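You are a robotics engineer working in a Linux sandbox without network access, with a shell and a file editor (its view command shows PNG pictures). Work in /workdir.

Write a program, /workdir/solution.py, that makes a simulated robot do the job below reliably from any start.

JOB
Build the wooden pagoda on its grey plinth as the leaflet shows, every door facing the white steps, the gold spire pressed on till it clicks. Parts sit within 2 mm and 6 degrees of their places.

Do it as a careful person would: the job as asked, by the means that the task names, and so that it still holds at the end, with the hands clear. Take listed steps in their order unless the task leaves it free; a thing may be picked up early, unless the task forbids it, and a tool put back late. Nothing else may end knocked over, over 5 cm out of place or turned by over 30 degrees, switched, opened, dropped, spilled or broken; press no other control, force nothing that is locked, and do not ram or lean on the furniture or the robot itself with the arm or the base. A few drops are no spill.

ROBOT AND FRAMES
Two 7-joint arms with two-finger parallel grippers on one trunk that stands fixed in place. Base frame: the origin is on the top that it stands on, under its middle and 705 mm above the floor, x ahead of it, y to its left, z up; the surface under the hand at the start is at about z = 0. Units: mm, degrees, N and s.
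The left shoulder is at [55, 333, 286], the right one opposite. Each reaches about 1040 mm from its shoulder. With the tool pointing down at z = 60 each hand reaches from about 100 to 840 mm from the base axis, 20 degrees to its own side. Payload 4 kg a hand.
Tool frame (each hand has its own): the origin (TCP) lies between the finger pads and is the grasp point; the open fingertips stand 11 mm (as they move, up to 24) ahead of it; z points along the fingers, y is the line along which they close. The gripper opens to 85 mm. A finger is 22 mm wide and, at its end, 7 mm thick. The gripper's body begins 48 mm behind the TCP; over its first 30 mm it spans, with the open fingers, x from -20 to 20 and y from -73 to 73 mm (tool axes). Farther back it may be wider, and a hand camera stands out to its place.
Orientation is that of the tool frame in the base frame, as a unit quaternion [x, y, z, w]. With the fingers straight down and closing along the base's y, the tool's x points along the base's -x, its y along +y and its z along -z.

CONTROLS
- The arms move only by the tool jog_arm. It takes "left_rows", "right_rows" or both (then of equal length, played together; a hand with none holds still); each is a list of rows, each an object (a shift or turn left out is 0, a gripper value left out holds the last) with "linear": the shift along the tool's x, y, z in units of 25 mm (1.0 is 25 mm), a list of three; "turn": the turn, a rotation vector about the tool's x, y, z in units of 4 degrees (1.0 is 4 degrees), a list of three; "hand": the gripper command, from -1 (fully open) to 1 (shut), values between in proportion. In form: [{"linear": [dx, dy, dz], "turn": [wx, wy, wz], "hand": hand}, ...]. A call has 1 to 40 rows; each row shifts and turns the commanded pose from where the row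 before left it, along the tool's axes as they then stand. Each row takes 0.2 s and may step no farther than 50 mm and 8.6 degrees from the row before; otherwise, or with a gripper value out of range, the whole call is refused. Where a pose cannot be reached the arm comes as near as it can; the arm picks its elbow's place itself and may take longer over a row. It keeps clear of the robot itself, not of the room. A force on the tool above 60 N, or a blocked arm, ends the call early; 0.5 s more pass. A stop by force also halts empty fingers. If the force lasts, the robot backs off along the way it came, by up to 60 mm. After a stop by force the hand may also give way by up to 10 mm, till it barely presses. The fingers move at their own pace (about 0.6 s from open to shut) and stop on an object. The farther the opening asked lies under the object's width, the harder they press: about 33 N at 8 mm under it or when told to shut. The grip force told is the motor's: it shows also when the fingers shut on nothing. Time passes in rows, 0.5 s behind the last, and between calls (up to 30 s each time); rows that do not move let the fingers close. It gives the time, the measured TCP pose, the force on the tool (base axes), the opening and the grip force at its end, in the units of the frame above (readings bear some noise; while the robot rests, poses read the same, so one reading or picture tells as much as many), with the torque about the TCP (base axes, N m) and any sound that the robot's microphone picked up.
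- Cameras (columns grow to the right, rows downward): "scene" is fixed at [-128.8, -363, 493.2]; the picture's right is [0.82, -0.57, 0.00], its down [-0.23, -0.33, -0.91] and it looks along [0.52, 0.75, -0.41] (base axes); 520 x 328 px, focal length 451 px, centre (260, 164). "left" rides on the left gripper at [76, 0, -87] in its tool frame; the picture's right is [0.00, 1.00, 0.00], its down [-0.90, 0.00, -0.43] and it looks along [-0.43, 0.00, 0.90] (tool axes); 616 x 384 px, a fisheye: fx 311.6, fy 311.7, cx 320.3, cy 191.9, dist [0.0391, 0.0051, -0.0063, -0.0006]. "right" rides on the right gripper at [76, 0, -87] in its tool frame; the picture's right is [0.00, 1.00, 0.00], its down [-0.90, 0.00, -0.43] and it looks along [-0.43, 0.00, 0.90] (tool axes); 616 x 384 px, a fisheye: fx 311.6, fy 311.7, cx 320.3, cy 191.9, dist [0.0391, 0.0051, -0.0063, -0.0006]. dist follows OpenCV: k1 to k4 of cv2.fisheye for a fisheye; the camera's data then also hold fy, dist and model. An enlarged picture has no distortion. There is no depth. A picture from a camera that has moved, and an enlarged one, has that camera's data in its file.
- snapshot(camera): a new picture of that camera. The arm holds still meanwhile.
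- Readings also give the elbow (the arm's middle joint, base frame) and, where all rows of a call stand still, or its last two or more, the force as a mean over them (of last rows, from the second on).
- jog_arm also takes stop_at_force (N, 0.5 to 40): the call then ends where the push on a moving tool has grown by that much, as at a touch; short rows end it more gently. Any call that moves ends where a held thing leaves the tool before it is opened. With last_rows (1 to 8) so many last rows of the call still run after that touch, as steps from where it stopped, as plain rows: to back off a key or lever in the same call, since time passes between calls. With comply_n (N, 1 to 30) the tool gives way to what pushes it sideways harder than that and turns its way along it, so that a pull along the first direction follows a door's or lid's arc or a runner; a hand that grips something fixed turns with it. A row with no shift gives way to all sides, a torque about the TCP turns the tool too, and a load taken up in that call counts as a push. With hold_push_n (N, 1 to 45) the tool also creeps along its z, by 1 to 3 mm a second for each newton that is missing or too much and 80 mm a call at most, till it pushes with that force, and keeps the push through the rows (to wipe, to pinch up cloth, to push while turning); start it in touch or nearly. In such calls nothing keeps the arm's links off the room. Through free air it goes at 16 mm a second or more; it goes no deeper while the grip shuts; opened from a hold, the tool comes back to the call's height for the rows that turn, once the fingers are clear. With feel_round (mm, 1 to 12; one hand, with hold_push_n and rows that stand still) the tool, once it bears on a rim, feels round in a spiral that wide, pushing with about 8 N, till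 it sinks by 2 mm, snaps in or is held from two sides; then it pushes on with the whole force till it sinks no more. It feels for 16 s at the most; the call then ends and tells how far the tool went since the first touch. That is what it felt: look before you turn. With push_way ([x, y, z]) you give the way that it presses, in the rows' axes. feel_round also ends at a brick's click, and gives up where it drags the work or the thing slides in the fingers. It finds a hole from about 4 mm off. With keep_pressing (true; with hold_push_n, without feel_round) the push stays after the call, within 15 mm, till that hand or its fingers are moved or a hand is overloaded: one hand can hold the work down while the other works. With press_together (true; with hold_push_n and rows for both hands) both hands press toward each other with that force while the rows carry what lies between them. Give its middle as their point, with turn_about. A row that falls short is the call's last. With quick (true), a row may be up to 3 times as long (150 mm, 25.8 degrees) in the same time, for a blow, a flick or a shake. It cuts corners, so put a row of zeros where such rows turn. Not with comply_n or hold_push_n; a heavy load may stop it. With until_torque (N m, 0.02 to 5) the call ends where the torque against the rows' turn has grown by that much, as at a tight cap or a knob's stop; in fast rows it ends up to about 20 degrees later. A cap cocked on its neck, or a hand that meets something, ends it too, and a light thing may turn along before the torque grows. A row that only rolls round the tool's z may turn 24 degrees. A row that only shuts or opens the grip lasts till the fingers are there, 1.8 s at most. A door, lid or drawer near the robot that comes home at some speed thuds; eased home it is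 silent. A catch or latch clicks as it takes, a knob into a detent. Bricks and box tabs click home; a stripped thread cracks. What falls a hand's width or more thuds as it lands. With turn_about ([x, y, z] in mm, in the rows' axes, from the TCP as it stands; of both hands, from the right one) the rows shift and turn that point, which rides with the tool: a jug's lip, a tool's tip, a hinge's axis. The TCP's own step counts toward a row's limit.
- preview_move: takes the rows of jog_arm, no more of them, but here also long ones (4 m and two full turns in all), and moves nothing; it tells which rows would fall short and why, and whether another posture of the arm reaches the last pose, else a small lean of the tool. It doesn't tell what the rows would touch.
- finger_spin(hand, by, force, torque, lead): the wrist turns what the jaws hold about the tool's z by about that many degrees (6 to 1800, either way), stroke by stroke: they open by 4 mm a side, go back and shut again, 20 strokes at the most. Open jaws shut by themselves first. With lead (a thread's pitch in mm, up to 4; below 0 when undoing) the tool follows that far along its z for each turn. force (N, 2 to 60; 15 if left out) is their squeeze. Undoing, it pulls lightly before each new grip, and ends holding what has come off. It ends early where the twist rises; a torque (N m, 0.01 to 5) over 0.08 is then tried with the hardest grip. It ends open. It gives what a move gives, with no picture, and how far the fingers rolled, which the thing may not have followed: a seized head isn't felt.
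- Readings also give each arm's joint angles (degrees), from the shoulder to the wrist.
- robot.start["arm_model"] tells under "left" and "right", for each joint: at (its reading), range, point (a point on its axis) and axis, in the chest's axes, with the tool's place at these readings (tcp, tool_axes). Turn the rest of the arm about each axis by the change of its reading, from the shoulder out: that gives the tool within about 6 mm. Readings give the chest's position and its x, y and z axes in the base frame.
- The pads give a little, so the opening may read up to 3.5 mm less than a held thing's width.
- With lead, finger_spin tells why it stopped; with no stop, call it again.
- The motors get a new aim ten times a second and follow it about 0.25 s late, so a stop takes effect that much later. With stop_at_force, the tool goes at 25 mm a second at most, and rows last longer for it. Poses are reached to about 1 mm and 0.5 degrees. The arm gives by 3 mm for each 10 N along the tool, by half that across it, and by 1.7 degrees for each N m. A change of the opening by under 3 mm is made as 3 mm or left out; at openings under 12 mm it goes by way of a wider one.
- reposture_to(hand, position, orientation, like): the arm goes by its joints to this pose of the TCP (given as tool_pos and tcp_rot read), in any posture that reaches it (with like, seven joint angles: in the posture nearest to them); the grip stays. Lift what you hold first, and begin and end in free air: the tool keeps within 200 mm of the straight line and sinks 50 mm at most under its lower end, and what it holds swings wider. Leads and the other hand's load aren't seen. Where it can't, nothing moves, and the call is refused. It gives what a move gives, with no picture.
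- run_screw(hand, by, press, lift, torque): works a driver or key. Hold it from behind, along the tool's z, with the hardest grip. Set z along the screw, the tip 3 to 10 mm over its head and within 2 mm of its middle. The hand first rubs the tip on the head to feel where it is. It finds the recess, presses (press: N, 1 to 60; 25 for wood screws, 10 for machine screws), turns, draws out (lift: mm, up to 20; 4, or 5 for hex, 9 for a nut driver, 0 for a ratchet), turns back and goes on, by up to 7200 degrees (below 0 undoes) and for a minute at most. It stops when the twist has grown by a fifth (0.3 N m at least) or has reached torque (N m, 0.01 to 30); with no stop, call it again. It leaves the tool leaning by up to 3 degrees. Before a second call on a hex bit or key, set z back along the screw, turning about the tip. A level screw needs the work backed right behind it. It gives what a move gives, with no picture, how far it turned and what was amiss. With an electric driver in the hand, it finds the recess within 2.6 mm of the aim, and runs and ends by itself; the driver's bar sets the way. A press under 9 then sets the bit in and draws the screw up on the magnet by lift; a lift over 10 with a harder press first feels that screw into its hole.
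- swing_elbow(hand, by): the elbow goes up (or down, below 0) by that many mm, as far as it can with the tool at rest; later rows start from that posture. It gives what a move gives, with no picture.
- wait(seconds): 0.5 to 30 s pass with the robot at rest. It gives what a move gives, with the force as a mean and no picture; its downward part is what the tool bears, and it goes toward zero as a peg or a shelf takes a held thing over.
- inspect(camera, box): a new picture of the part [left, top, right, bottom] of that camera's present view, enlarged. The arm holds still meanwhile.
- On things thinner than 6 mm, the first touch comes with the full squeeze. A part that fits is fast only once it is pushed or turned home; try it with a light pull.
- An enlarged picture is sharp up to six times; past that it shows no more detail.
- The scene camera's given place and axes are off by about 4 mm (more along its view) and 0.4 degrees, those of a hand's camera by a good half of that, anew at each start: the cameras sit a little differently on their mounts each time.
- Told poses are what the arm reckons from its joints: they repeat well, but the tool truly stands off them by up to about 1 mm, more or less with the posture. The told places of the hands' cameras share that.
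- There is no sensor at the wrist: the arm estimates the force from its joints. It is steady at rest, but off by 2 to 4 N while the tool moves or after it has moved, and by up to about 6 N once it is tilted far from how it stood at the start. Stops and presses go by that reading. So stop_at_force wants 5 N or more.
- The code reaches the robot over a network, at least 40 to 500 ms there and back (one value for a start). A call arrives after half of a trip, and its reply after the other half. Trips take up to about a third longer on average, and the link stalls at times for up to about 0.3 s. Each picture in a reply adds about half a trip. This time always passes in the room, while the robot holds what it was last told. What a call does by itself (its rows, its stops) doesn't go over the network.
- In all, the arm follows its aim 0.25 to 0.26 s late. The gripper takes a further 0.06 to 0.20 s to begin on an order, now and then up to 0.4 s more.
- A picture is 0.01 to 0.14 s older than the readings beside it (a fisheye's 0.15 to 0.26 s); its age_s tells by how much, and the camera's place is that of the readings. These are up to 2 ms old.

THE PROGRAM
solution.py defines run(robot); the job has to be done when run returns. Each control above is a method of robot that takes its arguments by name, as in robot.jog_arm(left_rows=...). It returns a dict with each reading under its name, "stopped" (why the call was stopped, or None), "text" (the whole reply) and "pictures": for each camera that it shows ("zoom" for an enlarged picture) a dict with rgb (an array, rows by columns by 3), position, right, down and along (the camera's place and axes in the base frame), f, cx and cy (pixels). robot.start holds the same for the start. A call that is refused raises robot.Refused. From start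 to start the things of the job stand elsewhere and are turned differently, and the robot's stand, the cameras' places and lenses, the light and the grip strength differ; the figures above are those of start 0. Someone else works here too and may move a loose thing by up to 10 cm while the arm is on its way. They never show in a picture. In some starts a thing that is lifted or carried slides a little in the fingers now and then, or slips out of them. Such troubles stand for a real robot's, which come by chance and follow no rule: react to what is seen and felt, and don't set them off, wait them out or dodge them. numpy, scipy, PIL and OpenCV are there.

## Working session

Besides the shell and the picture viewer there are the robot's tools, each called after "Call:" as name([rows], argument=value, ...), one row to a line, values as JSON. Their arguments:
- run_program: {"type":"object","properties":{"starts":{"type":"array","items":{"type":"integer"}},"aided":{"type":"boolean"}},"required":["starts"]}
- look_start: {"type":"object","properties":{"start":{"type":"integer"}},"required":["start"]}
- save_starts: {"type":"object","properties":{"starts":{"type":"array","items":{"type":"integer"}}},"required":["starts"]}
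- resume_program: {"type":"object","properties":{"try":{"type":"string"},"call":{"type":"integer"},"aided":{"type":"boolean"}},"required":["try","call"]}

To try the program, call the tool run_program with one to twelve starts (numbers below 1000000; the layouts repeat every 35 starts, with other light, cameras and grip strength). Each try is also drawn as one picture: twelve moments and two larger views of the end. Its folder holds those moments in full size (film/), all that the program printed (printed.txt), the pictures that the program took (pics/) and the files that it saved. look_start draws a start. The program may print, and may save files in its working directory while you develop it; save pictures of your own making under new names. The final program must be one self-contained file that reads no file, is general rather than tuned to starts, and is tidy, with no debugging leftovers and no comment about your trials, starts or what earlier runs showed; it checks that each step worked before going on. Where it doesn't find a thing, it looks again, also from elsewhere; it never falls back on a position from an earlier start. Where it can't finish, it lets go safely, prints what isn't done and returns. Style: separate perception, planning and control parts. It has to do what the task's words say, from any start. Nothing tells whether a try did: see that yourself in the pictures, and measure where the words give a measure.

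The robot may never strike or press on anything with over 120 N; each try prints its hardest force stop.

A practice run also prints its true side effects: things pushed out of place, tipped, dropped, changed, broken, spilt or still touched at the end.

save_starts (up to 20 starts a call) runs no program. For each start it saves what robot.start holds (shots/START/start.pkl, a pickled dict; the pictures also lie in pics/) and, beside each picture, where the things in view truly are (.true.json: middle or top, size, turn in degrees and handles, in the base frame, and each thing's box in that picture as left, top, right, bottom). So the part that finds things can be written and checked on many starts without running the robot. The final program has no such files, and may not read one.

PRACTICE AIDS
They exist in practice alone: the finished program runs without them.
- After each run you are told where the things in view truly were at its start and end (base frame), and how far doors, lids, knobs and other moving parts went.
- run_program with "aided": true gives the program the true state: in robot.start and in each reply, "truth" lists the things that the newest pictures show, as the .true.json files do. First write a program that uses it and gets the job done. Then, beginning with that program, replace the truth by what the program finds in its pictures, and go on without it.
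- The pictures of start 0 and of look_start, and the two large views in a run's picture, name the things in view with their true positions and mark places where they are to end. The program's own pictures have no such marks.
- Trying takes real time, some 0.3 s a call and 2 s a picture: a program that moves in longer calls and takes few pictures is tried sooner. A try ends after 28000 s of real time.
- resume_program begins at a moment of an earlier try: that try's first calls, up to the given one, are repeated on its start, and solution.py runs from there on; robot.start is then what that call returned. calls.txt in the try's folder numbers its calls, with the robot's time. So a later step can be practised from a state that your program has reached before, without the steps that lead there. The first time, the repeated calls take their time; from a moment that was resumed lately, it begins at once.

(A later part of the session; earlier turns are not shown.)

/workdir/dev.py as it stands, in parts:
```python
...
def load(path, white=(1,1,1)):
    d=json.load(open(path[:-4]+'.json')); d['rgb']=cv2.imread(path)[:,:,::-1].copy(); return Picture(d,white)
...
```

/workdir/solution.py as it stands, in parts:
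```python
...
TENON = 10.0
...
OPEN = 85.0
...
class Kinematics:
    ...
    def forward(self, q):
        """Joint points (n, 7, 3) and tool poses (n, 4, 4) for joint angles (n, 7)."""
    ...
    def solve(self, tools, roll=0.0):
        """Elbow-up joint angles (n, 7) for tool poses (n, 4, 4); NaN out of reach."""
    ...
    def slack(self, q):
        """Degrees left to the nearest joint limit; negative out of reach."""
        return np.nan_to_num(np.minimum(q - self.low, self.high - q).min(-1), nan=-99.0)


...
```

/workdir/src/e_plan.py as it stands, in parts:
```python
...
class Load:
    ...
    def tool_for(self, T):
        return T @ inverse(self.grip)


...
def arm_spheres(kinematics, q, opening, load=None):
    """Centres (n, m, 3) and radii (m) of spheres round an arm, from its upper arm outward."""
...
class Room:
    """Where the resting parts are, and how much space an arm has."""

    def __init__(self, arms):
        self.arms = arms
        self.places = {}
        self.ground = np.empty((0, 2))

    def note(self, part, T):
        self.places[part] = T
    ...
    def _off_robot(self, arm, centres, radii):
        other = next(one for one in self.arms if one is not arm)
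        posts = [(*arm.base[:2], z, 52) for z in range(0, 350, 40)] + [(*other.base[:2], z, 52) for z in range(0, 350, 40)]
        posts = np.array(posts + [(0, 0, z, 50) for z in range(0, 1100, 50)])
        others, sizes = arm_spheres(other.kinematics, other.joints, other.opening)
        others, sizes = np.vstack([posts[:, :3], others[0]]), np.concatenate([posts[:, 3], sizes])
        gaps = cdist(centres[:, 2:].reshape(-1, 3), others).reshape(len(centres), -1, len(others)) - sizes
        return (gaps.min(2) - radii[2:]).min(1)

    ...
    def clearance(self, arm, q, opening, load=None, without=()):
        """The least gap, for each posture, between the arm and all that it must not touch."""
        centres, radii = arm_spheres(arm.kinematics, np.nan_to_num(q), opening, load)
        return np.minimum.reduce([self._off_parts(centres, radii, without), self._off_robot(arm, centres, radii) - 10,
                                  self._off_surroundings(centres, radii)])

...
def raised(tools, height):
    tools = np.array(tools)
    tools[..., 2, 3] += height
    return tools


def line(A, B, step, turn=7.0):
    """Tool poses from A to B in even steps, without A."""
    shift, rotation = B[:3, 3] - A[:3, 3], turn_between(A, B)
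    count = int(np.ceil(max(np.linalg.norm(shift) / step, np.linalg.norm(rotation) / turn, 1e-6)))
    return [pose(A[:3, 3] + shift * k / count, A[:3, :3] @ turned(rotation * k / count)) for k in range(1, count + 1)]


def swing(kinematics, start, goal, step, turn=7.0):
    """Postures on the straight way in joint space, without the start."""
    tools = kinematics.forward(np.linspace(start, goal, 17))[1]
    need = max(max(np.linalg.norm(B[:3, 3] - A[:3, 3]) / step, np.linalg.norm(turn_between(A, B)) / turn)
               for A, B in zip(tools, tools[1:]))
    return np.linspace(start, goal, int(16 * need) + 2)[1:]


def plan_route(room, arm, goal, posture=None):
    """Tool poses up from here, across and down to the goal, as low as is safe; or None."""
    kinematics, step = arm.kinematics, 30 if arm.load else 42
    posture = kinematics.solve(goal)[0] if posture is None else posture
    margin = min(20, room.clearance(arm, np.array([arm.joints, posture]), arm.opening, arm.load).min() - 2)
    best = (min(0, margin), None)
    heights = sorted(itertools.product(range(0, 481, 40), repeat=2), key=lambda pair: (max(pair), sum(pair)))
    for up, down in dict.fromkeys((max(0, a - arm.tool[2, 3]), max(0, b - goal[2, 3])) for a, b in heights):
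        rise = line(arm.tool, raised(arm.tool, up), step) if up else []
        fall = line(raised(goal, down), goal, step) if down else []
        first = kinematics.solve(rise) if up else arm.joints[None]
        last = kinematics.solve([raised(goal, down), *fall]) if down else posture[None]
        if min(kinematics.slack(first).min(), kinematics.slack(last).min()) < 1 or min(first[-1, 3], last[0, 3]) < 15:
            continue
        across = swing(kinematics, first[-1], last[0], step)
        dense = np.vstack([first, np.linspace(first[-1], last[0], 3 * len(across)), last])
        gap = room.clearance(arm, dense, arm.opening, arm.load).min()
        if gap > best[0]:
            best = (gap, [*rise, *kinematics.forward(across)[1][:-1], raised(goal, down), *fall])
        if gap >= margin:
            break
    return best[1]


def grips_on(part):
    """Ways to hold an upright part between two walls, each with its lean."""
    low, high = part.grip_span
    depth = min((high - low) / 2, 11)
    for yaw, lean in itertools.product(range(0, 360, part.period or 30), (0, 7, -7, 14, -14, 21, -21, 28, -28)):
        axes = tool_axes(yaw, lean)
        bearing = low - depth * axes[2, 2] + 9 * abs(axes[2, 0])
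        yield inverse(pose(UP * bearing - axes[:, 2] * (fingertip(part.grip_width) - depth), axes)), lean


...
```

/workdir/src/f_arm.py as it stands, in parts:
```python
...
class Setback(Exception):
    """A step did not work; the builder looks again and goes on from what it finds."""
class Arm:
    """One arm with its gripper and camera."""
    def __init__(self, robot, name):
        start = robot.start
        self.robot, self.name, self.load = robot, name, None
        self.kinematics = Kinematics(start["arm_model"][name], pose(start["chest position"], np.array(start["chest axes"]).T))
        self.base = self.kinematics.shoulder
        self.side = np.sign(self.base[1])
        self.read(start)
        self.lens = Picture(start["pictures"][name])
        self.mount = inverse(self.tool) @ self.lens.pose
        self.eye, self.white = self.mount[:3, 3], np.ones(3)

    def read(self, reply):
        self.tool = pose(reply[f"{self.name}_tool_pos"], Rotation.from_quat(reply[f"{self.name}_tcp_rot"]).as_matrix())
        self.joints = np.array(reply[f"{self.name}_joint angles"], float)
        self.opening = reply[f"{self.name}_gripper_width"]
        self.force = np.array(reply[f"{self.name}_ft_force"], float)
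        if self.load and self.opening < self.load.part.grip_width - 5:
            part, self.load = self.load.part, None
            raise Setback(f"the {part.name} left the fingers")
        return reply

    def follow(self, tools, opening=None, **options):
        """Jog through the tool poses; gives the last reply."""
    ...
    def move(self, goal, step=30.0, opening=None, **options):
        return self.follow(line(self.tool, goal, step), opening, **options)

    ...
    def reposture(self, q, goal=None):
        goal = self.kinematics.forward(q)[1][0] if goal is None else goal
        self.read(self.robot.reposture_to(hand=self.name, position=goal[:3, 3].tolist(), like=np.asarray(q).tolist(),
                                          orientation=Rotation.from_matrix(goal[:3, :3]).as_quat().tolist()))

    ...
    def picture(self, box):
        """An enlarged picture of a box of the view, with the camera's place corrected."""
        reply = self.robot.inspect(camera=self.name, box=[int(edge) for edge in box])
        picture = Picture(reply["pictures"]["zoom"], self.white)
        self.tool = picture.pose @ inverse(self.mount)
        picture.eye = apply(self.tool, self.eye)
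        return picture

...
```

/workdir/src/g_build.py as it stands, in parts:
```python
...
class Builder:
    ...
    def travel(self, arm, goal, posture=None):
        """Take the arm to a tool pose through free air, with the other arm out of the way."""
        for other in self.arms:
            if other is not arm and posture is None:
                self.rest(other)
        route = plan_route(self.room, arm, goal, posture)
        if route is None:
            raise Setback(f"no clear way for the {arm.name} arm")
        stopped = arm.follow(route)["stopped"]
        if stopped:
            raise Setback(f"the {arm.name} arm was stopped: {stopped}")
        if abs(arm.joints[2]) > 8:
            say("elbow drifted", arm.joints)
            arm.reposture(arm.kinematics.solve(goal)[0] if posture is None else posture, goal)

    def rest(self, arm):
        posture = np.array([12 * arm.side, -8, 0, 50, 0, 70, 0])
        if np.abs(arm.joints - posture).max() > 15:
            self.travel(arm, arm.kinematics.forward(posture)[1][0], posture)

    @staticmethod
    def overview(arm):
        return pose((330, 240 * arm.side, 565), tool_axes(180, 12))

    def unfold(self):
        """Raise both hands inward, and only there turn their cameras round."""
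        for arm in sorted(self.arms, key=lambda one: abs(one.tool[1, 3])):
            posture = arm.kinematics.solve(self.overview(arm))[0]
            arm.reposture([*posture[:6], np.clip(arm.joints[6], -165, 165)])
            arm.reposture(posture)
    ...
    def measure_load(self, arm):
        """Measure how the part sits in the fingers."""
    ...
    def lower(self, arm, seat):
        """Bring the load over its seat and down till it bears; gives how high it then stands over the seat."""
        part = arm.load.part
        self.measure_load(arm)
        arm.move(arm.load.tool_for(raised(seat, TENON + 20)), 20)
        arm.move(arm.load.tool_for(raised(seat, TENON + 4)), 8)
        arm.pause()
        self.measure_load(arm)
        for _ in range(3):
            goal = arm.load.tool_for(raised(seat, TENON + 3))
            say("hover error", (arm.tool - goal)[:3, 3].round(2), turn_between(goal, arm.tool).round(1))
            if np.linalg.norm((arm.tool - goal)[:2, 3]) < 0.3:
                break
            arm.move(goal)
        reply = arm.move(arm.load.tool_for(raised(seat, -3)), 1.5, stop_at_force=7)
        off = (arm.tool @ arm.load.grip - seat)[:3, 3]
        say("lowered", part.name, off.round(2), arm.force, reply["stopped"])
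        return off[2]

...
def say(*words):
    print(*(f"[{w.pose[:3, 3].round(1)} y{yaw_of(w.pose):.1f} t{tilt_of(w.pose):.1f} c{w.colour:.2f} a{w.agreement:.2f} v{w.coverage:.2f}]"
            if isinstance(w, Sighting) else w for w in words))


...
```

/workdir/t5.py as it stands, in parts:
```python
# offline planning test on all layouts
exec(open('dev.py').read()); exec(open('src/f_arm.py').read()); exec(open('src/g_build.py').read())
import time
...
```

```bash
cd /workdir && head -70 runs/010_start1/printed.txt | cut -c1-200; tail -8 runs/010_start1/calls.txt | cut -c1-400; ls runs/010_start1 runs/010_start1/film
```

```text
right fingers 0.95 [ 0.1  0.  -1. ]
left fingers 0.99 [-2.3  1.3  3.3]
lead 0.91 spire [[205.  295.7   5.7] y0.5 t0.0 c0.94 a0.84 v1.00]
lead 0.89 large roof [[302.3 313.6   4.3] y1.8 t0.0 c0.98 a0.98 v1.00]
lead 0.89 large storey [[211.5 199.5   4.2] y75.9 t0.0 c0.98 a0.98 v1.00]
walls large storey ['window', None, None, None]
lead 0.89 plinth [[305.4 -32.4   0.5] y61.1 t0.0 c0.98 a0.72 v1.00]
lead 0.79 medium roof [[ 360.2 -268.2    4. ] y-3.0 t0.0 c0.89 a0.96 v1.00]
lead 0.67 medium storey [[ 259.8 -228.5    3.1] y7.5 t0.0 c0.74 a0.98 v1.00]
walls medium storey [None, 'window', 'door', None]
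lead 0.67 small roof [[310.7 182.2   3.4] y3.8 t0.0 c0.80 a0.93 v1.00]
lead 0.57 small storey [[ 260.1 -310.6    5.5] y76.1 t0.0 c0.64 a0.92 v1.00]
walls small storey [None, 'window', None, None]
elbow drifted [12.  -8.9 14.8 50.  10.1 70.8 -4.5]
elbow drifted [ 51.    7.5 -35.2 141.5  29.9  44.7  40.1]
located large storey [[213.7 200.4   4.4] y75.8 t0.1 c0.94 a1.00 v1.00] change [2.2 0.9 0.3]
walls large storey [None, None, 'window', 'door']
plan large storey left 6.2 lean -14
elbow drifted [ 53.5  18.5  25.6 135.5 -16.7  42.7   0. ]
located large storey [[211.6 199.7   5.5] y-14.1 t0.0 c0.92 a1.00 v1.00] change [-2.1 -0.8  1.1]
walls large storey [None, 'window', None, None]
before closing [[211.4 199.7   6.1] y-14.2 t0.1 c0.63 a1.00 v1.00] change [-0.3  0.1  0.6] tool off [-0.8 -0.4  0.5]
closed 56.0 [-1.6 -2.2 -0.5]
view [-34. -20. -33.]
elbow drifted [ 58.8  30.   11.5 114.  -33.   35.9 -83.2]
located plinth [[305.5 -32.6   1.7] y61.1 t0.1 c0.98 a0.69 v0.79] change [ 0.1 -0.2  1.2]
held large storey [[275.7 -44.   65.3] y61.0 t0.4 c0.63 a1.00 v0.86] change [ 1.23  0.03 -0.02] [ 0.   0.3 -0.2]
held large storey [[304.3 -33.4  40.8] y60.9 t0.1 c0.62 a1.00 v0.86] change [ 0.03 -0.02  0.02] [0.  0.1 0. ]
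hover error [-1.06 -0.79  2.13] [ 0.1 -0.1  0.2]
hover error [ 0.43  0.87 -0.82] [ 0.1 -0.   0.2]
hover error [ 0.53 -0.33  0.08] [-0.5  0.2 -0.3]
lowered large storey [-0.05  0.45 -1.92] [-2.  -0.3  3.2] None
located large storey [[304.7 -32.9  22.9] y61.0 t0.2 c0.89 a1.00 v0.85] change [-0.7 -0.7 -0.8]
walls large storey [None, 'window', None, None]
seated large storey [-0.6  0.6 -2.7] [ 0.1 -0.2 -0.1]
plan large roof left 3.5 lean -7
located large roof [[302.8 313.1   6. ] y1.9 t0.1 c0.99 a0.83 v1.00] change [ 0.4 -0.6  1.6]
before closing [[301.2 313.    6.2] y2.1 t0.5 c0.90 a0.86 v0.84] change [-1.5 -0.1  0.2] tool off [-1.6 -0.3  0.3]
closed 33.9 [-1.9 -3.8  1.1]
view [  -5. -120.  -39.]
elbow drifted [ 30.8  29.2 -12.2 102.5   5.3  55.6 -16. ]
located large storey [[304.4 -32.5  23.4] y61.0 t0.0 c0.94 a1.00 v0.72] change [-0.3  0.4 -2.3]
walls large storey ['door', 'window', None, None]
held large roof [[364.3  70.9  99.1] y-29.2 t0.2 c0.94 a1.00 v0.78] change [2.41 0.22 0.2 ] [ 0.1 -0.2  0.3]
held large roof [[303.  -32.1  72.2] y-29.1 t0.2 c1.00 a1.00 v0.78] change [-0.06 -0.01  0.08] [ 0.  -0.1 -0. ]
hover error [-1.25  0.27  1.85] [ 0.1 -0.2  0.2]
hover error [ 1.05 -0.26 -0.09] [ 0.  -0.2 -0.4]
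hover error [-0.25 -0.26 -0.89] [0.  0.5 0.1]
lowered large roof [0.69 0.17 0.41] [-0.3 -2.2  1.3] stopped in row 11 (left hand): the force on the tool changed by as much as was asked; the commanded pose now lies on the row's line, as far along a
located large roof [[303.7 -32.2  57.3] y-29.0 t0.1 c0.98 a1.00 v1.00] change [-1.3  0.2 -0.5]
seated large roof [-0.7  0.  -0.1] [ 0.1 -0.  -0. ]
plan medium storey left 2.6 lean 0
located medium storey [[ 259.7 -226.9    5.9] y-172.0 t0.0 c0.96 a1.00 v1.00] change [-0.1  1.6  2.8]
walls medium storey [None, None, None, 'window']
before closing [[ 259.3 -226.8    5.9] y-172.0 t0.1 c0.75 a1.00 v1.00] change [-0.4  0.1  0. ] tool off [-1.7  0.8  0.8]
closed 48.1 [-2.1 -1.9 -0.8]
view [-25.  20. -65.]
Traceback (most recent call last):
  File "solution.py", line 1245, in run
    Builder(robot).build()
    ~~~~~~~~~~~~~~~~~~~~^^
  File "solution.py", line 1233, in build
    self.add(part)
    ~~~~~~~~^^^^^^
  File "solution.py", line 1211, in add
    seat = self.sight_tower(arm)
77 107.5 s inspect
78 109.6 s jog_arm
79 112.2 s jog_arm
80 112.2 s inspect
81 113.1 s jog_arm
82 115.0 s jog_arm
83 116.2 s jog_arm
84 118.1 s jog_arm
runs/010_start1:
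calls.txt
film
film.png
pics
printed.txt
solution.py

runs/010_start1/film:
00_0s.png
01_25s.png
02_30s.png
03_42s.png
04_55s.png
05_62s.png
06_73s.png
07_79s.png
08_91s.png
09_102s.png
10_107s.png
11_118s.png
```

View /workdir/runs/010_start1/film.png

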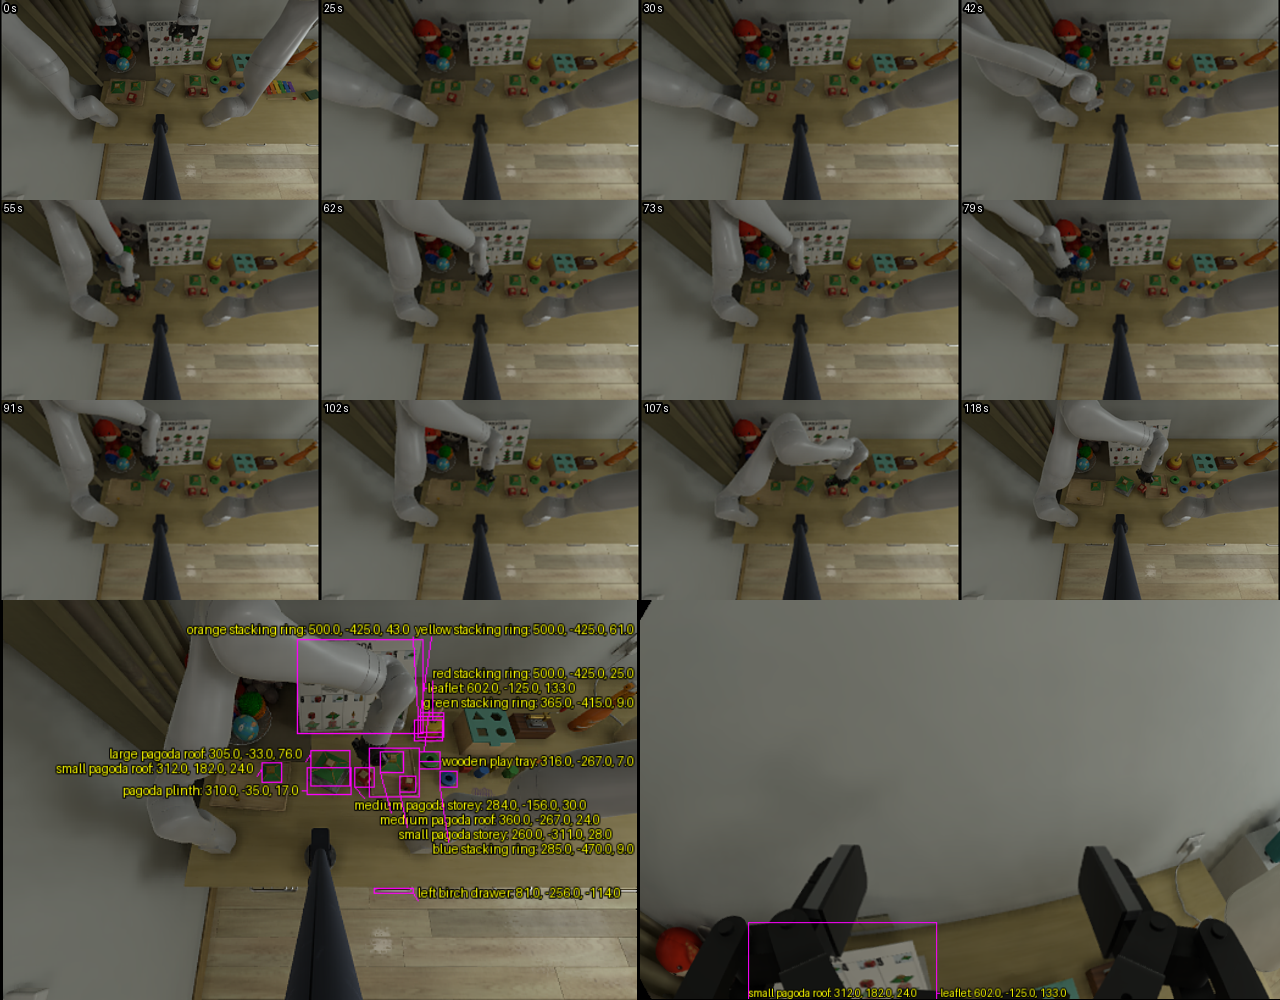

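```bash
cd /workdir && python - <<'EOF'
s=open('src/e_plan.py').read()
a=s.index('def swing('); b=s.index('def grips_on')
s=s[:a]+'''def plan_route(room, arm, goal, posture=None):
    """How far to rise, the postures to swing through and how far to sink to the goal; or None.

    The way is as low as is safe, so that a part that slips does not fall far.
    """
    kinematics = arm.kinematics
    posture = kinematics.solve(goal)[0] if posture is None else posture
    margin = min(20, room.clearance(arm, np.array([arm.joints, posture]), arm.opening, arm.load).min() - 2)
    best = (min(0, margin), None)
    heights = sorted(itertools.product(range(0, 481, 30), repeat=2), key=lambda pair: (max(pair), sum(pair)))
    for up, down in dict.fromkeys((max(0, a - arm.tool[2, 3]), max(0, b - goal[2, 3])) for a, b in heights):
        first = kinematics.solve(line(arm.tool, raised(arm.tool, up), 15), arm.joints[2]) if up else arm.joints[None]
        last = kinematics.solve(line(goal, raised(goal, down), 15)) if down else posture[None]
        if min(kinematics.slack(first).min(), kinematics.slack(last).min()) < 1 or min(first[-1, 3], last[-1, 3]) < 15:
            continue
        sweep = np.abs(last[-1] - first[-1])[:6].max()
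        across = np.linspace(first[-1], last[-1], int(sweep) + 20)
        gap = room.clearance(arm, np.vstack([first, across, last]), arm.opening, arm.load).min()
        if gap > best[0]:
            best = (gap, (up, np.linspace(first[-1], last[-1], int(sweep / 75) + 2)[1:], down))
        if gap >= margin:
            break
    return best[1]


'''+s[b:]
s=s.replace('arm_spheres(other.kinematics, other.joints, other.opening)','arm_spheres(other.kinematics, other.resting, OPEN)')
s=s.replace('"""Where the resting parts are, and how much space an arm has."""','"""Where the resting parts are, and how much space one arm has while the other rests."""')
open('src/e_plan.py','w').write(s)

s=open('src/f_arm.py').read()
s=s.replace('''        self.read(start)
''','''        self.resting = np.array([12 * self.side, -8, 0, 50, 0, 70, 0])
        self.read(start)
''')
s=s.replace('''        self.read(self.robot.reposture_to(hand=self.name, position=goal[:3, 3].tolist(), like=np.asarray(q).tolist(),
                                          orientation=Rotation.from_matrix(goal[:3, :3]).as_quat().tolist()))''','''        return self.read(self.robot.reposture_to(hand=self.name, position=goal[:3, 3].tolist(), like=np.asarray(q).tolist(),
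                                                 orientation=Rotation.from_matrix(goal[:3, :3]).as_quat().tolist()))''')
s=s.replace('''            raise Setback(f"the {part.name} left the fingers")''','''            say("DROP", reply["text"][:400], self.tool[:3, 3])
            raise Setback(f"the {part.name} left the fingers")''')
open('src/f_arm.py','w').write(s)

s=open('src/g_build.py').read()
a=s.index('        stopped = arm.follow(route)'); b=s.index('    @staticmethod\n    def overview')
s=s[:a]+'''        up, postures, down = route
        legs = [functools.partial(arm.reposture, q) for q in postures[:-1]]
        legs.append(functools.partial(arm.reposture, postures[-1], raised(goal, down)))
        if up:
            legs.insert(0, functools.partial(arm.move, raised(arm.tool, up)))
        if down:
            legs.append(functools.partial(arm.move, goal))
        for leg in legs:
            stopped = leg()["stopped"]
            if stopped:
                raise Setback(f"the {arm.name} arm was stopped: {stopped}")

    def rest(self, arm):
        if np.abs(arm.joints - arm.resting).max() > 10:
            self.travel(arm, arm.kinematics.forward(arm.resting)[1][0], arm.resting)

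'''+s[b:]
a=s.index('        arm.move(arm.load.tool_for(raised(seat, TENON + 20)), 20)'); b=s.index('        off = (arm.tool @ arm.load.grip')
s=s[:a]+'''        arm.move(arm.load.tool_for(raised(seat, TENON + 22)), 20)
        arm.move(arm.load.tool_for(raised(seat, TENON + 10)), 6)
        say("hover error", (arm.tool @ arm.load.grip - seat)[:3, 3].round(2))
        self.measure_load(arm)
        arm.move(arm.load.tool_for(raised(seat, TENON + 2)), 3, stop_at_force=8)
        say("hover error", (arm.tool @ arm.load.grip - seat)[:3, 3].round(2))
        reply = arm.move(arm.load.tool_for(raised(seat, -4)), 1.5, stop_at_force=7)
'''+s[b:]
s=s.replace('arm.force, reply["stopped"])','arm.force, (reply["stopped"] or "")[:30])')
open('src/g_build.py','w').write(s)
EOF
cat > z_debug.py <<'EOF'


_measure = measure
_count = [0]


def measure(picture, part, guess, doubt, covers=(), reach=4.0, axes=np.eye(3)):
    s = _measure(picture, part, guess, doubt, covers, reach, axes)
    import pickle, sys
    if sys._getframe(1).f_code.co_name != "recognise":
        _count[0] += 1
        pickle.dump(dict(n=picture.number, eye=picture.eye, white=picture.white, part=part.name, guess=guess, pose=s.pose, doubt=doubt, axes=axes,
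                         who=sys._getframe(1).f_code.co_name, tool=picture.tool, opening=picture.opening), open("fits.pkl", "ab"))
    return s


_picture = Arm.picture
_pictures = [0]


def _numbered(self, box):
    p = _picture(self, box)
    p.number, p.white, p.tool, p.opening = _pictures[0], self.white, self.tool, self.opening
    _pictures[0] += 1
    return p


Arm.picture = _numbered
_run = run


def run(robot):
    try:
        _run(robot)
    except Setback as e:
        print("SETBACK", e)
    print("\n" * 3 + " " * 2000)
EOF
cat > mk.sh <<'EOF'
#!/bin/sh
cd /workdir && cat src/[a-h]*.py > solution.py
[ "$1" = final ] || cat z_debug.py >> solution.py
python -c "import ast;ast.parse(open('solution.py').read())" && wc -l solution.py
EOF
./mk.sh
```

```text
1277 solution.py
```

Call:
run_program(starts=[0,8,13,20])

```text
start 0: the program ran to its end; ended at 126 s after 83 calls; force stops 0; side effects: none; picture: runs/011_start0/film.png
truly, at the start (base frame, mm): pagoda plinth middle [318.0, 366.0, 17.0], turned -15.0 degrees; large pagoda storey middle [179.0, 549.0, 28.0], turned 2.0 degrees; large pagoda roof middle [235.0, 683.0, 24.0], turned -72.0 degrees; medium pagoda storey middle [182.0, 201.0, 28.0], turned -166.0 degrees; medium pagoda roof middle [286.0, 172.0, 24.0], turned -87.0 degrees; small pagoda storey middle [191.0, 118.0, 28.0], turned -98.0 degrees; small pagoda roof middle [279.0, 560.0, 24.0], turned -70.0 degrees; pagoda spire middle [146.0, 639.0, 26.0], turned -78.0 degrees; yellow stacking ring middle [450.0, -25.0, 61.0], turned -90.0 degrees; orange stacking ring middle [450.0, -25.0, 43.0], turned -90.0 degrees; red stacking ring middle [450.0, -25.0, 25.0], turned -90.0 degrees; ring stacker middle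 [450.0, -25.0, 72.0], turned -90.0 degrees; green stacking ring middle [315.0, -15.0, 9.0], turned -90.0 degrees; shape sorter lid middle [413.0, -215.0, 89.0], turned to -0.0 degrees (shut 0.0, open 115.0); wooden play tray middle [217.0, 613.0, 7.0], turned -78.0 degrees; blue stacking ring middle [235.0, -70.0, 9.0], turned -90.0 degrees
truly, at the end (base frame, mm): pagoda plinth middle [318.0, 366.0, 17.0], turned -15.0 degrees; large pagoda storey middle [319.0, 370.0, 46.0], turned -16.0 degrees; large pagoda roof middle [235.0, 683.0, 24.0], turned -72.0 degrees; medium pagoda storey middle [182.0, 201.0, 28.0], turned -166.0 degrees; medium pagoda roof middle [286.0, 172.0, 24.0], turned -87.0 degrees; small pagoda storey middle [191.0, 118.0, 28.0], turned -98.0 degrees; small pagoda roof middle [279.0, 560.0, 24.0], turned -70.0 degrees; pagoda spire middle [146.0, 639.0, 26.0], turned -78.0 degrees; leaflet middle [531.0, 301.0, 133.0], turned -95.0 degrees; wooden play tray middle [242.0, 168.0, 7.0], turned -84.0 degrees; wooden play tray middle [217.0, 613.0, 7.0], turned -78.0 degrees; teal fish ball middle [428.0, 684.0, 52.0], turned -90.0 degrees; green and orange spiky ball middle [529.0, 669.0, 59.0], turned 11.0 degrees; clear scalloped dish middle [481.0, 708.0, 15.0], turned -90.0 degrees; green stacking ring middle [315.0, -15.0, 9.0], turned -90.0 degrees; yellow stacking ring middle [450.0, -25.0, 61.0], turned -90.0 degrees
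truly, parts that move: shape sorter lid turns from 0 (shut) to 115 (open) degrees: -0 at the start, -0 to -0 on the way, -0 at the end
-0.05  0.03 -0.01] [-0.1  0.  -0. ]
hover error [ 0.52  0.26 19.62]
held large storey [[316.7 371.6  43.4] y-15.1 t0.4 c0.67 a0.99 v0.88] change [ 0.01 -0.01 -0.03] [ 0. -0.  0.]
hover error [ 0.46  0.07 12.05]
lowered large storey [ 1.08 -0.91  6.35] [ 1.5 -0.2  0.9] stopped in row 7 (left hand): 
first fit large storey [[317.3 372.   61.8] y-13.7 t2.3 c0.14 a0.26 v1.00]
second fit large storey [[323.  380.4  61.1] y-24.4 t0.4 c0.39 a0.20 v1.00]
SETBACK the large storey is not where it was

start 8: the program ran to its end; ended at 383 s after 201 calls; force stops 0; side effects: none; picture: runs/011_start8/film.png
truly, at the start (base frame, mm): pagoda plinth middle [328.0, -70.0, 17.0], turned 63.0 degrees; large pagoda storey middle [246.0, 188.0, 28.0], turned -12.0 degrees; large pagoda roof middle [332.0, 306.0, 24.0], turned -86.0 degrees; medium pagoda storey middle [267.0, -227.0, 28.0], turned -171.0 degrees; medium pagoda roof middle [367.0, -266.0, 24.0], turned -92.0 degrees; small pagoda storey middle [268.0, -311.0, 28.0], turned -103.0 degrees; small pagoda roof middle [346.0, 175.0, 24.0], turned -84.0 degrees; pagoda spire middle [235.0, 284.0, 26.0], turned -92.0 degrees; leaflet middle [596.0, -121.0, 133.0], turned -92.0 degrees; teal fish ball middle [478.0, 284.0, 52.0], turned -90.0 degrees; green and orange spiky ball middle [579.0, 269.0, 59.0], turned 11.0 degrees; wooden play tray middle [298.0, 242.0, 7.0], turned -92.0 degrees; pink and blue spiky ball middle [535.0, 369.0, 59.0], turned 13.0 degrees; clear scalloped dish middle [531.0, 308.0, 15.0], turned -90.0 degrees; wooden play tray middle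 [323.0, -267.0, 7.0], turned -89.0 degrees; grey plush raccoon middle [719.0, 226.0, 90.0]
truly, at the end (base frame, mm): pagoda plinth middle [328.0, -70.0, 17.0], turned 63.0 degrees; large pagoda storey middle [324.0, -68.0, 46.0], turned 63.0 degrees; large pagoda roof middle [324.0, -69.0, 76.0], turned -27.0 degrees; medium pagoda storey middle [325.0, -69.0, 106.0], turned 63.0 degrees; medium pagoda roof middle [325.0, -69.0, 136.0], turned -27.0 degrees; small pagoda storey middle [326.0, -68.0, 166.0], turned 63.0 degrees; small pagoda roof middle [326.0, -68.0, 196.0], turned -117.0 degrees; pagoda spire middle [326.0, -68.0, 226.0], turned -120.0 degrees; curtain middle [532.0, 544.0, 681.0], its own corners [[800.0, 584.0, 9.0], [304.0, 438.0, 9.0], [340.0, 454.0, 1655.0], [793.0, 585.0, 1655.0]], 2% lying open; leaflet middle [596.0, -121.0, 133.0], turned -92.0 degrees; wooden play tray middle [323.0, -267.0, 7.0], turned -89.0 degrees; wooden play tray middle [298.0, 242.0, 7.0], turned -92.0 degrees
left_joint angles', 'left_elbow', 'right_tool_pos', 'right_tcp_rot', 'right_ft_force', 'right_wrist_torque', 'right_gripper_width', 'right_gripper_force', 'right_joint angles', 'right_elbow', "right joints allow a turn about the tool's z of", 'chest position', 'chest axes', 'stopped in row 22 (right hand)', 'pictures']
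first fit spire [[325.5 -69.7 207.4] y-26.2 t0.7 c0.49 a0.98 v1.00]
second fit spire [[325.4 -69.8 207.3] y-17.1 t0.7 c0.50 a0.97 v1.00]
SETBACK the spire is not where it was

start 13: the program ran to its end; ended at 105 s after 80 calls; force stops 0; side effects: none; picture: runs/011_start13/film.png
truly, at the start (base frame, mm): pagoda plinth middle [284.0, -40.0, 17.0], turned -33.0 degrees; large pagoda storey middle [243.0, 155.0, 28.0], turned -10.0 degrees; large pagoda roof middle [325.0, 275.0, 24.0], turned -84.0 degrees; medium pagoda storey middle [253.0, -231.0, 28.0], turned -164.0 degrees; medium pagoda roof middle [357.0, -258.0, 24.0], turned -85.0 degrees; small pagoda storey middle [264.0, -315.0, 28.0], turned -96.0 degrees; small pagoda roof middle [343.0, 145.0, 24.0], turned -82.0 degrees; pagoda spire middle [229.0, 250.0, 26.0], turned -90.0 degrees; teal fish ball middle [478.0, 284.0, 52.0], turned -90.0 degrees; green and orange spiky ball middle [579.0, 269.0, 59.0], turned 11.0 degrees; pink and blue spiky ball middle [535.0, 369.0, 59.0], turned 13.0 degrees; leaflet middle [605.0, -132.0, 133.0], turned -91.0 degrees; clear scalloped dish middle [531.0, 308.0, 15.0], turned -90.0 degrees; grey plush raccoon middle [719.0, 226.0, 90.0]; wooden play tray middle [314.0, -264.0, 7.0], turned -82.0 degrees; wooden play tray middle [293.0, 210.0, 7.0], turned -90.0 degrees
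truly, at the end (base frame, mm): pagoda plinth middle [284.0, -40.0, 17.0], turned -33.0 degrees; large pagoda storey middle [286.0, -36.0, 46.0], turned -33.0 degrees; large pagoda roof middle [325.0, 275.0, 24.0], turned -84.0 degrees; medium pagoda storey middle [253.0, -231.0, 28.0], turned -164.0 degrees; medium pagoda roof middle [357.0, -258.0, 24.0], turned -85.0 degrees; small pagoda storey middle [264.0, -315.0, 28.0], turned -96.0 degrees; small pagoda roof middle [343.0, 145.0, 24.0], turned -82.0 degrees; pagoda spire middle [229.0, 250.0, 26.0], turned -90.0 degrees; wooden play tray middle [314.0, -264.0, 7.0], turned -82.0 degrees; wooden play tray middle [293.0, 210.0, 7.0], turned -90.0 degrees; curtain middle [532.0, 544.0, 681.0], its own corners [[800.0, 584.0, 9.0], [304.0, 438.0, 9.0], [340.0, 454.0, 1655.0], [793.0, 585.0, 1655.0]], 2% lying open; leaflet middle [605.0, -132.0, 133.0], turned -91.0 degrees; teal fish ball middle [478.0, 284.0, 52.0], turned -90.0 degrees; left birch drawer middle [81.0, -256.0, -114.0], slid to 0.0 (shut 0.0, open 304.0); green stacking ring middle [365.0, -415.0, 9.0], turned -90.0 degrees; top grey drawer middle [74.0, 186.0, -138.0], slid to 0.0 (shut 0.0, open 296.0)
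truly, parts that move: top grey drawer slides from 0 (shut) to 296 (open) mm: 0 at the start, 0 to 0 on the way, 0 at the end; middle grey drawer slides from 0 (shut) to 296 (open) mm: 0 at the start, 0 to 0 on the way, 0 at the end; left birch drawer slides from 0 (shut) to 304 (open) mm: 0 at the start, 0 to 0 on the way, 0 at the end
-0.03  0.   -0.05] [-0.  -0.1 -0. ]
hover error [ 0.48 -0.24 20.03]
held large storey [[283.9 -35.5  44.9] y-33.1 t0.5 c0.75 a1.00 v0.87] change [0.02 0.   0.04] [-0.   0.1  0. ]
hover error [ 1.08  0.66 11.78]
lowered large storey [ 1.53 -0.31  6.58] [-1.2 -0.8  4.4] stopped in row 6 (right hand):
first fit large storey [[283.3 -32.8  63.9] y-33.4 t4.0 c0.11 a0.32 v1.00]
second fit large storey [[292.6 -15.8  58.1] y-34.1 t6.1 c0.46 a0.60 v0.78]
SETBACK the large storey is not where it was

start 20: the program ran to its end; ended at 100 s after 81 calls; force stops 0; side effects: none; picture: runs/011_start20/film.png
truly, at the start (base frame, mm): pagoda plinth middle [322.0, 366.0, 17.0], turned -92.0 degrees; large pagoda storey middle [245.0, 643.0, 28.0], turned -12.0 degrees; large pagoda roof middle [330.0, 761.0, 24.0], turned -86.0 degrees; medium pagoda storey middle [242.0, 224.0, 28.0], turned -171.0 degrees; medium pagoda roof middle [342.0, 185.0, 24.0], turned -92.0 degrees; small pagoda storey middle [243.0, 140.0, 28.0], turned -103.0 degrees; small pagoda roof middle [345.0, 631.0, 24.0], turned -84.0 degrees; pagoda spire middle [234.0, 739.0, 26.0], turned -92.0 degrees; yellow stacking ring middle [500.0, 25.0, 61.0], turned -90.0 degrees; green stacking ring middle [365.0, 35.0, 9.0], turned -90.0 degrees; orange stacking ring middle [500.0, 25.0, 43.0], turned -90.0 degrees; red stacking ring middle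 [500.0, 25.0, 25.0], turned -90.0 degrees; ring stacker middle [500.0, 25.0, 72.0], turned -90.0 degrees; blue stacking ring middle [285.0, -20.0, 9.0], turned -90.0 degrees; red cube block middle [330.0, -90.0, 16.0], turned -90.0 degrees; shape sorter lid middle [463.0, -165.0, 89.0], turned to -0.0 degrees (shut 0.0, open 115.0)
truly, at the end (base frame, mm): pagoda plinth middle [322.0, 366.0, 17.0], turned -92.0 degrees; large pagoda storey middle [317.0, 365.0, 52.0], turned -97.0 degrees; large pagoda roof middle [330.0, 761.0, 24.0], turned -86.0 degrees; medium pagoda storey middle [242.0, 224.0, 28.0], turned -171.0 degrees; medium pagoda roof middle [342.0, 185.0, 24.0], turned -92.0 degrees; small pagoda storey middle [243.0, 140.0, 28.0], turned -103.0 degrees; small pagoda roof middle [345.0, 631.0, 24.0], turned -84.0 degrees; pagoda spire middle [234.0, 739.0, 26.0], turned -92.0 degrees; wooden play tray middle [298.0, 184.0, 7.0], turned -89.0 degrees; leaflet middle [591.0, 361.0, 133.0], turned -88.0 degrees; green stacking ring middle [365.0, 35.0, 9.0], turned -90.0 degrees; wooden play tray middle [297.0, 697.0, 7.0], turned -92.0 degrees; yellow stacking ring middle [500.0, 25.0, 61.0], turned -90.0 degrees; orange stacking ring middle [500.0, 25.0, 43.0], turned -90.0 degrees; red stacking ring middle [500.0, 25.0, 25.0], turned -90.0 degrees; ring stacker middle [500.0, 25.0, 72.0], turned -90.0 degrees
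truly, parts that move: shape sorter lid turns from 0 (shut) to 115 (open) degrees: -0 at the start, -0 to -0 on the way, -0 at the end; top grey drawer slides from 0 (shut) to 296 (open) mm: 0 at the start, 0 to 0 on the way, 0 at the end
e [-0.09  0.01  0.04] [0.1 0.1 0.1]
hover error [ 0.61 -0.12 20.2 ]
held large storey [[326.5 364.4  46.8] y-92.0 t0.3 c0.80 a0.73 v0.87] change [ 0.13 -0.06 -0.1 ] [0.1 0.1 0.1]
hover error [ 0.21  0.58 12.3 ]
lowered large storey [ 0.11  0.48 12.3 ] [-0.6 -0.6  1.2] stopped in row 3 (left hand): 
first fit large storey [[330.  367.7  64.5] y-95.2 t2.3 c0.36 a0.34 v1.00]
second fit large storey [[330.1 360.3  67.5] y-97.0 t3.3 c0.36 a0.38 v1.00]
SETBACK the large storey is not where it was
```

```bash
cd /workdir && for s in 0 13 20; do echo == $s; sed -n '/^plan/,$p' runs/011_start$s/printed.txt | cut -c1-170 | grep -v walls | head -26; done; echo; grep -E "lowered|seated|pressed|plan|hover" runs/011_start8/printed.txt | cut -c1-1500
```

```text
== 0
plan large storey left 3.7 lean -7
located large storey [[178.6 548.1   4.7] y2.0 t0.1 c0.92 a1.00 v1.00] change [ 2.9 -3.7  1.7]
before closing [[178.5 548.1   5.1] y2.1 t0.1 c0.65 a1.00 v1.00] change [-0.1  0.   0.5] tool off [-0.6  0.2  0.3]
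closed 55.9 [ 0.5 -0.2  1.3]
view [-33. 100. -61.]
first fit plinth [[314.4 371.3  -1.1] y-14.7 t0.1 c0.96 a0.50 v0.96]
located plinth [[314.4 371.3  -1.1] y-14.7 t0.1 c0.96 a0.50 v0.96] change [-2.1 -1.1  0.7]
held large storey [[405.6 322.7  86.5] y-15.1 t0.2 c0.65 a1.00 v0.87] change [-0.42 -0.06  0.23] [-0.1 -0.2  0.1]
hover error [ 0.5   0.57 20.25]
held large storey [[314.1 372.6  43.3] y-14.6 t0.4 c0.66 a0.99 v0.87] change [ 0.03  0.01 -0.03] [-0.  0.  0.]
hover error [-0.14 -1.17 11.67]
lowered large storey [ 0.89 -0.96  9.87] [1.3 0.4 0.8] stopped in row 5 (left hand): 
view [-33. 100. -62.]
located plinth [[314.5 371.5  -0.9] y-14.8 t0.1 c0.96 a0.54 v0.97] change [0.1 0.2 0.2]
held large storey [[404.  322.3  87.9] y-14.6 t0.3 c0.66 a0.99 v0.87] change [-0.04  0.    0.02] [-0. -0. -0.]
hover error [-0.45  0.05 19.99]
held large storey [[313.2 372.   43. ] y-14.6 t0.3 c0.66 a1.00 v0.87] change [ 0.04  0.02 -0.01] [-0.  0.  0.]
hover error [ 0.45 -0.3  12.3 ]
lowered large storey [ 0.61 -0.86  9.7 ] [0.8 1.7 1.5] stopped in row 5 (left hand): 
view [-33. 100. -62.]
located plinth [[314.6 371.4  -1. ] y-14.8 t0.2 c0.96 a0.52 v0.96] change [ 0.1 -0.1 -0.1]
held large storey [[404.5 322.5  88.1] y-15.0 t0.1 c0.66 a0.99 v0.87] change [-0.04  0.01 -0.02] [-0. -0.  0.]
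hover error [ 0.55  0.35 19.88]
held large storey [[314.5 372.5  43.1] y-15.1 t0.6 c0.66 a1.00 v0.87] change [ 0.04 -0.03 -0.02] [ 0. -0.  0.]
hover error [ 1.03 -0.58 12.69]
lowered large storey [ 0.68 -0.42  9.5 ] [1.1 0.6 1.8] stopped in row 5 (left hand): 
== 13
plan large storey right 0.4 lean 0
located large storey [[242.9 154.7   6.1] y-10.2 t0.1 c0.96 a1.00 v1.00] change [ 0.6 -1.9  1.2]
before closing [[242.3 155.    6.1] y-10.1 t0.1 c0.66 a1.00 v1.00] change [-0.6  0.3  0.1] tool off [-0.3 -0.3  0.4]
closed 55.9 [-0.9 -0.8  3.6]
view [-25. 120. -40.]
located plinth [[284.1 -36.4   0.2] y-33.1 t0.1 c0.97 a0.67 v0.98] change [0.7 0.8 1.1]
held large storey [[ 370.2 -122.7   63.2] y-32.6 t0.1 c0.74 a1.00 v0.88] change [ 0.82  0.16 -0.25] [-0.1  0.  -0.2]
hover error [ 0.42 -0.33 19.5 ]
held large storey [[283.2 -36.8  43.6] y-33.2 t0.1 c0.75 a1.00 v0.87] change [ 0.01 -0.01  0.06] [-0.   0.1  0. ]
hover error [ 0.89  0.35 12.75]
lowered large storey [1.7  0.01 7.05] [-0.9  0.4  3.9] stopped in row 7 (right hand):
view [-25. 120. -40.]
located plinth [[284.2 -36.5   0.2] y-33.1 t0.1 c0.97 a0.67 v0.98] change [ 0.1 -0.  -0. ]
held large storey [[ 369.9 -123.2   64.2] y-33.2 t0.3 c0.72 a1.00 v0.88] change [-0.01  0.02 -0.05] [-0.  -0.1 -0. ]
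hover error [ 0.22 -0.09 20.1 ]
held large storey [[283.1 -36.6  44.3] y-32.9 t0.1 c0.75 a1.00 v0.87] change [ 0.01 -0.02  0.03] [-0.   0.1  0. ]
hover error [ 1.32 -0.47 11.87]
lowered large storey [1.94 0.31 6.87] [ 0.2 -0.5  2.6] stopped in row 7 (right hand):
view [-25. 120. -40.]
located plinth [[285.2 -35.2   0.4] y-33.1 t0.2 c0.98 a0.68 v0.99] change [1.  1.3 0.2]
held large storey [[ 369.7 -122.9   64.2] y-32.9 t0.2 c0.73 a1.00 v0.88] change [ 0.    0.02 -0.05] [-0. -0. -0.]
hover error [-0.37 -0.66 19.82]
held large storey [[283.5 -36.   44.3] y-33.0 t0.2 c0.75 a1.00 v0.87] change [0.03 0.   0.04] [-0.   0.1  0. ]
hover error [ 1.36  0.07 11.68]
lowered large storey [ 1.24 -0.46  6.78] [ 1.6 -0.9  1.7] stopped in row 7 (right hand):
view [-25. 120. -40.]
== 20
plan large storey left 1.9 lean 0
located large storey [[245.7 642.5   5.1] y-11.6 t0.0 c0.98 a1.00 v1.00] change [0.7 0.7 2.7]
before closing [[245.4 642.4   5.5] y-11.5 t0.2 c0.57 a1.00 v1.00] change [-0.2 -0.   0.4] tool off [ 0.4 -0.2  0.5]
closed 56.1 [-0.7  0.5 -1.2]
view [ -25. -120.  -40.]
first fit plinth [[326.1 360.5  -2.2] y-92.0 t0.1 c0.97 a0.32 v0.98]
located plinth [[325.7 358.8  -0.6] y-91.8 t0.1 c0.94 a0.55 v0.98] change [-0.6 -4.8  2. ]
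held large storey [[306.1 484.   60.7] y-91.9 t0.4 c0.91 a1.00 v0.87] change [ 0.88 -0.35  0.57] [-0.1  0.3  0. ]
hover error [ 0.22  0.84 19.81]
held large storey [[325.3 359.2  43.5] y-91.8 t0.3 c0.92 a1.00 v0.87] change [ 0.03 -0.03  0.  ] [-0.  0. -0.]
hover error [ 0.01  0.61 12.41]
lowered large storey [0.51 0.78 9.11] [0.2 0.5 0.1] stopped in row 5 (left hand): 
view [ -25. -120.  -40.]
located plinth [[325.9 359.9   0.9] y-92.0 t0.1 c0.94 a0.70 v0.97] change [0.2 1.1 1.5]
held large storey [[303.9 478.6  63.4] y-91.8 t0.2 c0.92 a1.00 v0.87] change [ 0.    0.06 -0.02] [-0. -0.  0.]
hover error [ 0.47  0.69 19.28]
held large storey [[325.8 359.8  44.7] y-91.8 t0.1 c0.92 a1.00 v0.87] change [ 0.   -0.05  0.01] [ 0.  0. -0.]
hover error [ 0.77  0.44 12.17]
lowered large storey [0.48 0.76 7.47] [-0.2  0.2 -0.1] stopped in row 6 (left hand): 
view [ -25. -120.  -40.]
located plinth [[325.8 360.2   1.2] y-92.0 t0.1 c0.94 a0.69 v0.98] change [-0.   0.2  0.3]
held large storey [[304.6 479.9  64.9] y-92.2 t0.1 c0.91 a1.00 v0.87] change [ 0.01  0.04 -0.03] [-0.  0.  0.]
hover error [ 0.48  0.29 19.53]
held large storey [[329.4 359.2  41.3] y-91.9 t9.4 c0.81 a0.73 v0.87] change [3.51 0.14 3.56] [0.  9.4 0.1]
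hover error [ 1.13  1.08 12.83]
lowered large storey [ 0.9   0.97 12.83] [-1.4 -0.3 -1.8] stopped in row 4 (left hand): 

plan large storey right 1.3 lean 0
hover error [-0.13  0.74 20.99]
hover error [ 0.17  0.95 12.44]
lowered large storey [-0.08  0.42 -2.26] [1.3 0.4 3.7] 
seated large storey [-0.9 -0.2 -2.1] [ 0.   0.2 -0.1]
plan large roof right 0.9 lean 0
hover error [ 0.57 -0.77 19.8 ]
hover error [-0.05  1.   11.33]
lowered large roof [-0.77  1.02  0.53] [ 1.5 -0.9  1.7] stopped in row 11 (right hand)
seated large roof [-0.8  0.5  0.4] [-0.2  0.2 -0.2]
plan medium storey left 2.5 lean 0
hover error [ 0.11  0.69 19.45]
hover error [-1.07 -0.04 10.98]
lowered medium storey [-0.03  0.12  6.78] [ 0.   0.9 -0.5] stopped in row 8 (left hand): 
hover error [ 0.39  0.12 19.77]
hover error [-0.27  0.37 11.79]
lowered medium storey [ 0.22  0.47 -0.31] [-0.5  1.2  5.1] 
seated medium storey [ 0.  -0.  -0.5] [ 0.1  0.2 -0.1]
plan medium roof right 0.4 lean 0
hover error [-0.28  0.5  21.02]
hover error [ 0.27  1.21 11.71]
lowered medium roof [-0.07  1.18  0.71] [0.6 0.6 0.5] stopped in row 11 (right hand)
seated medium roof [0.6 0.4 0.2] [-0.1  0.2  0.1]
plan small storey left 2.1 lean 0
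hover error [-0.48 -0.1  19.28]
hover error [-0.74  0.51 11.17]
lowered small storey [-0.04 -0.8  -0.13] [-0.7  1.3 -0.1] stopped in row 11 (left hand):
seated small storey [ 0.2 -0.1 -0.5] [-0.2  0.1  0. ]
plan small roof right 0.7 lean 0
hover error [-0.3   1.03 20.04]
hover error [-0.02  1.3  11.34]
lowered small roof [-0.66  0.83  1.14] [ 1.8 -0.6 -0.1] stopped in row 11 (right hand)
seated small roof [-0.6 -0.1  1.3] [-0.4 -0.1 -0.1]
plan spire right 1.9 lean 0
hover error [ 0.33  0.27 19.72]
hover error [ 0.23  0.47 12.  ]
lowered spire [0.13 0.87 4.  ] [ 1.3 -0.3 -1.8] stopped in row 9 (right hand):
pressed [3.59 3.66 3.62] clock: 375.5
```

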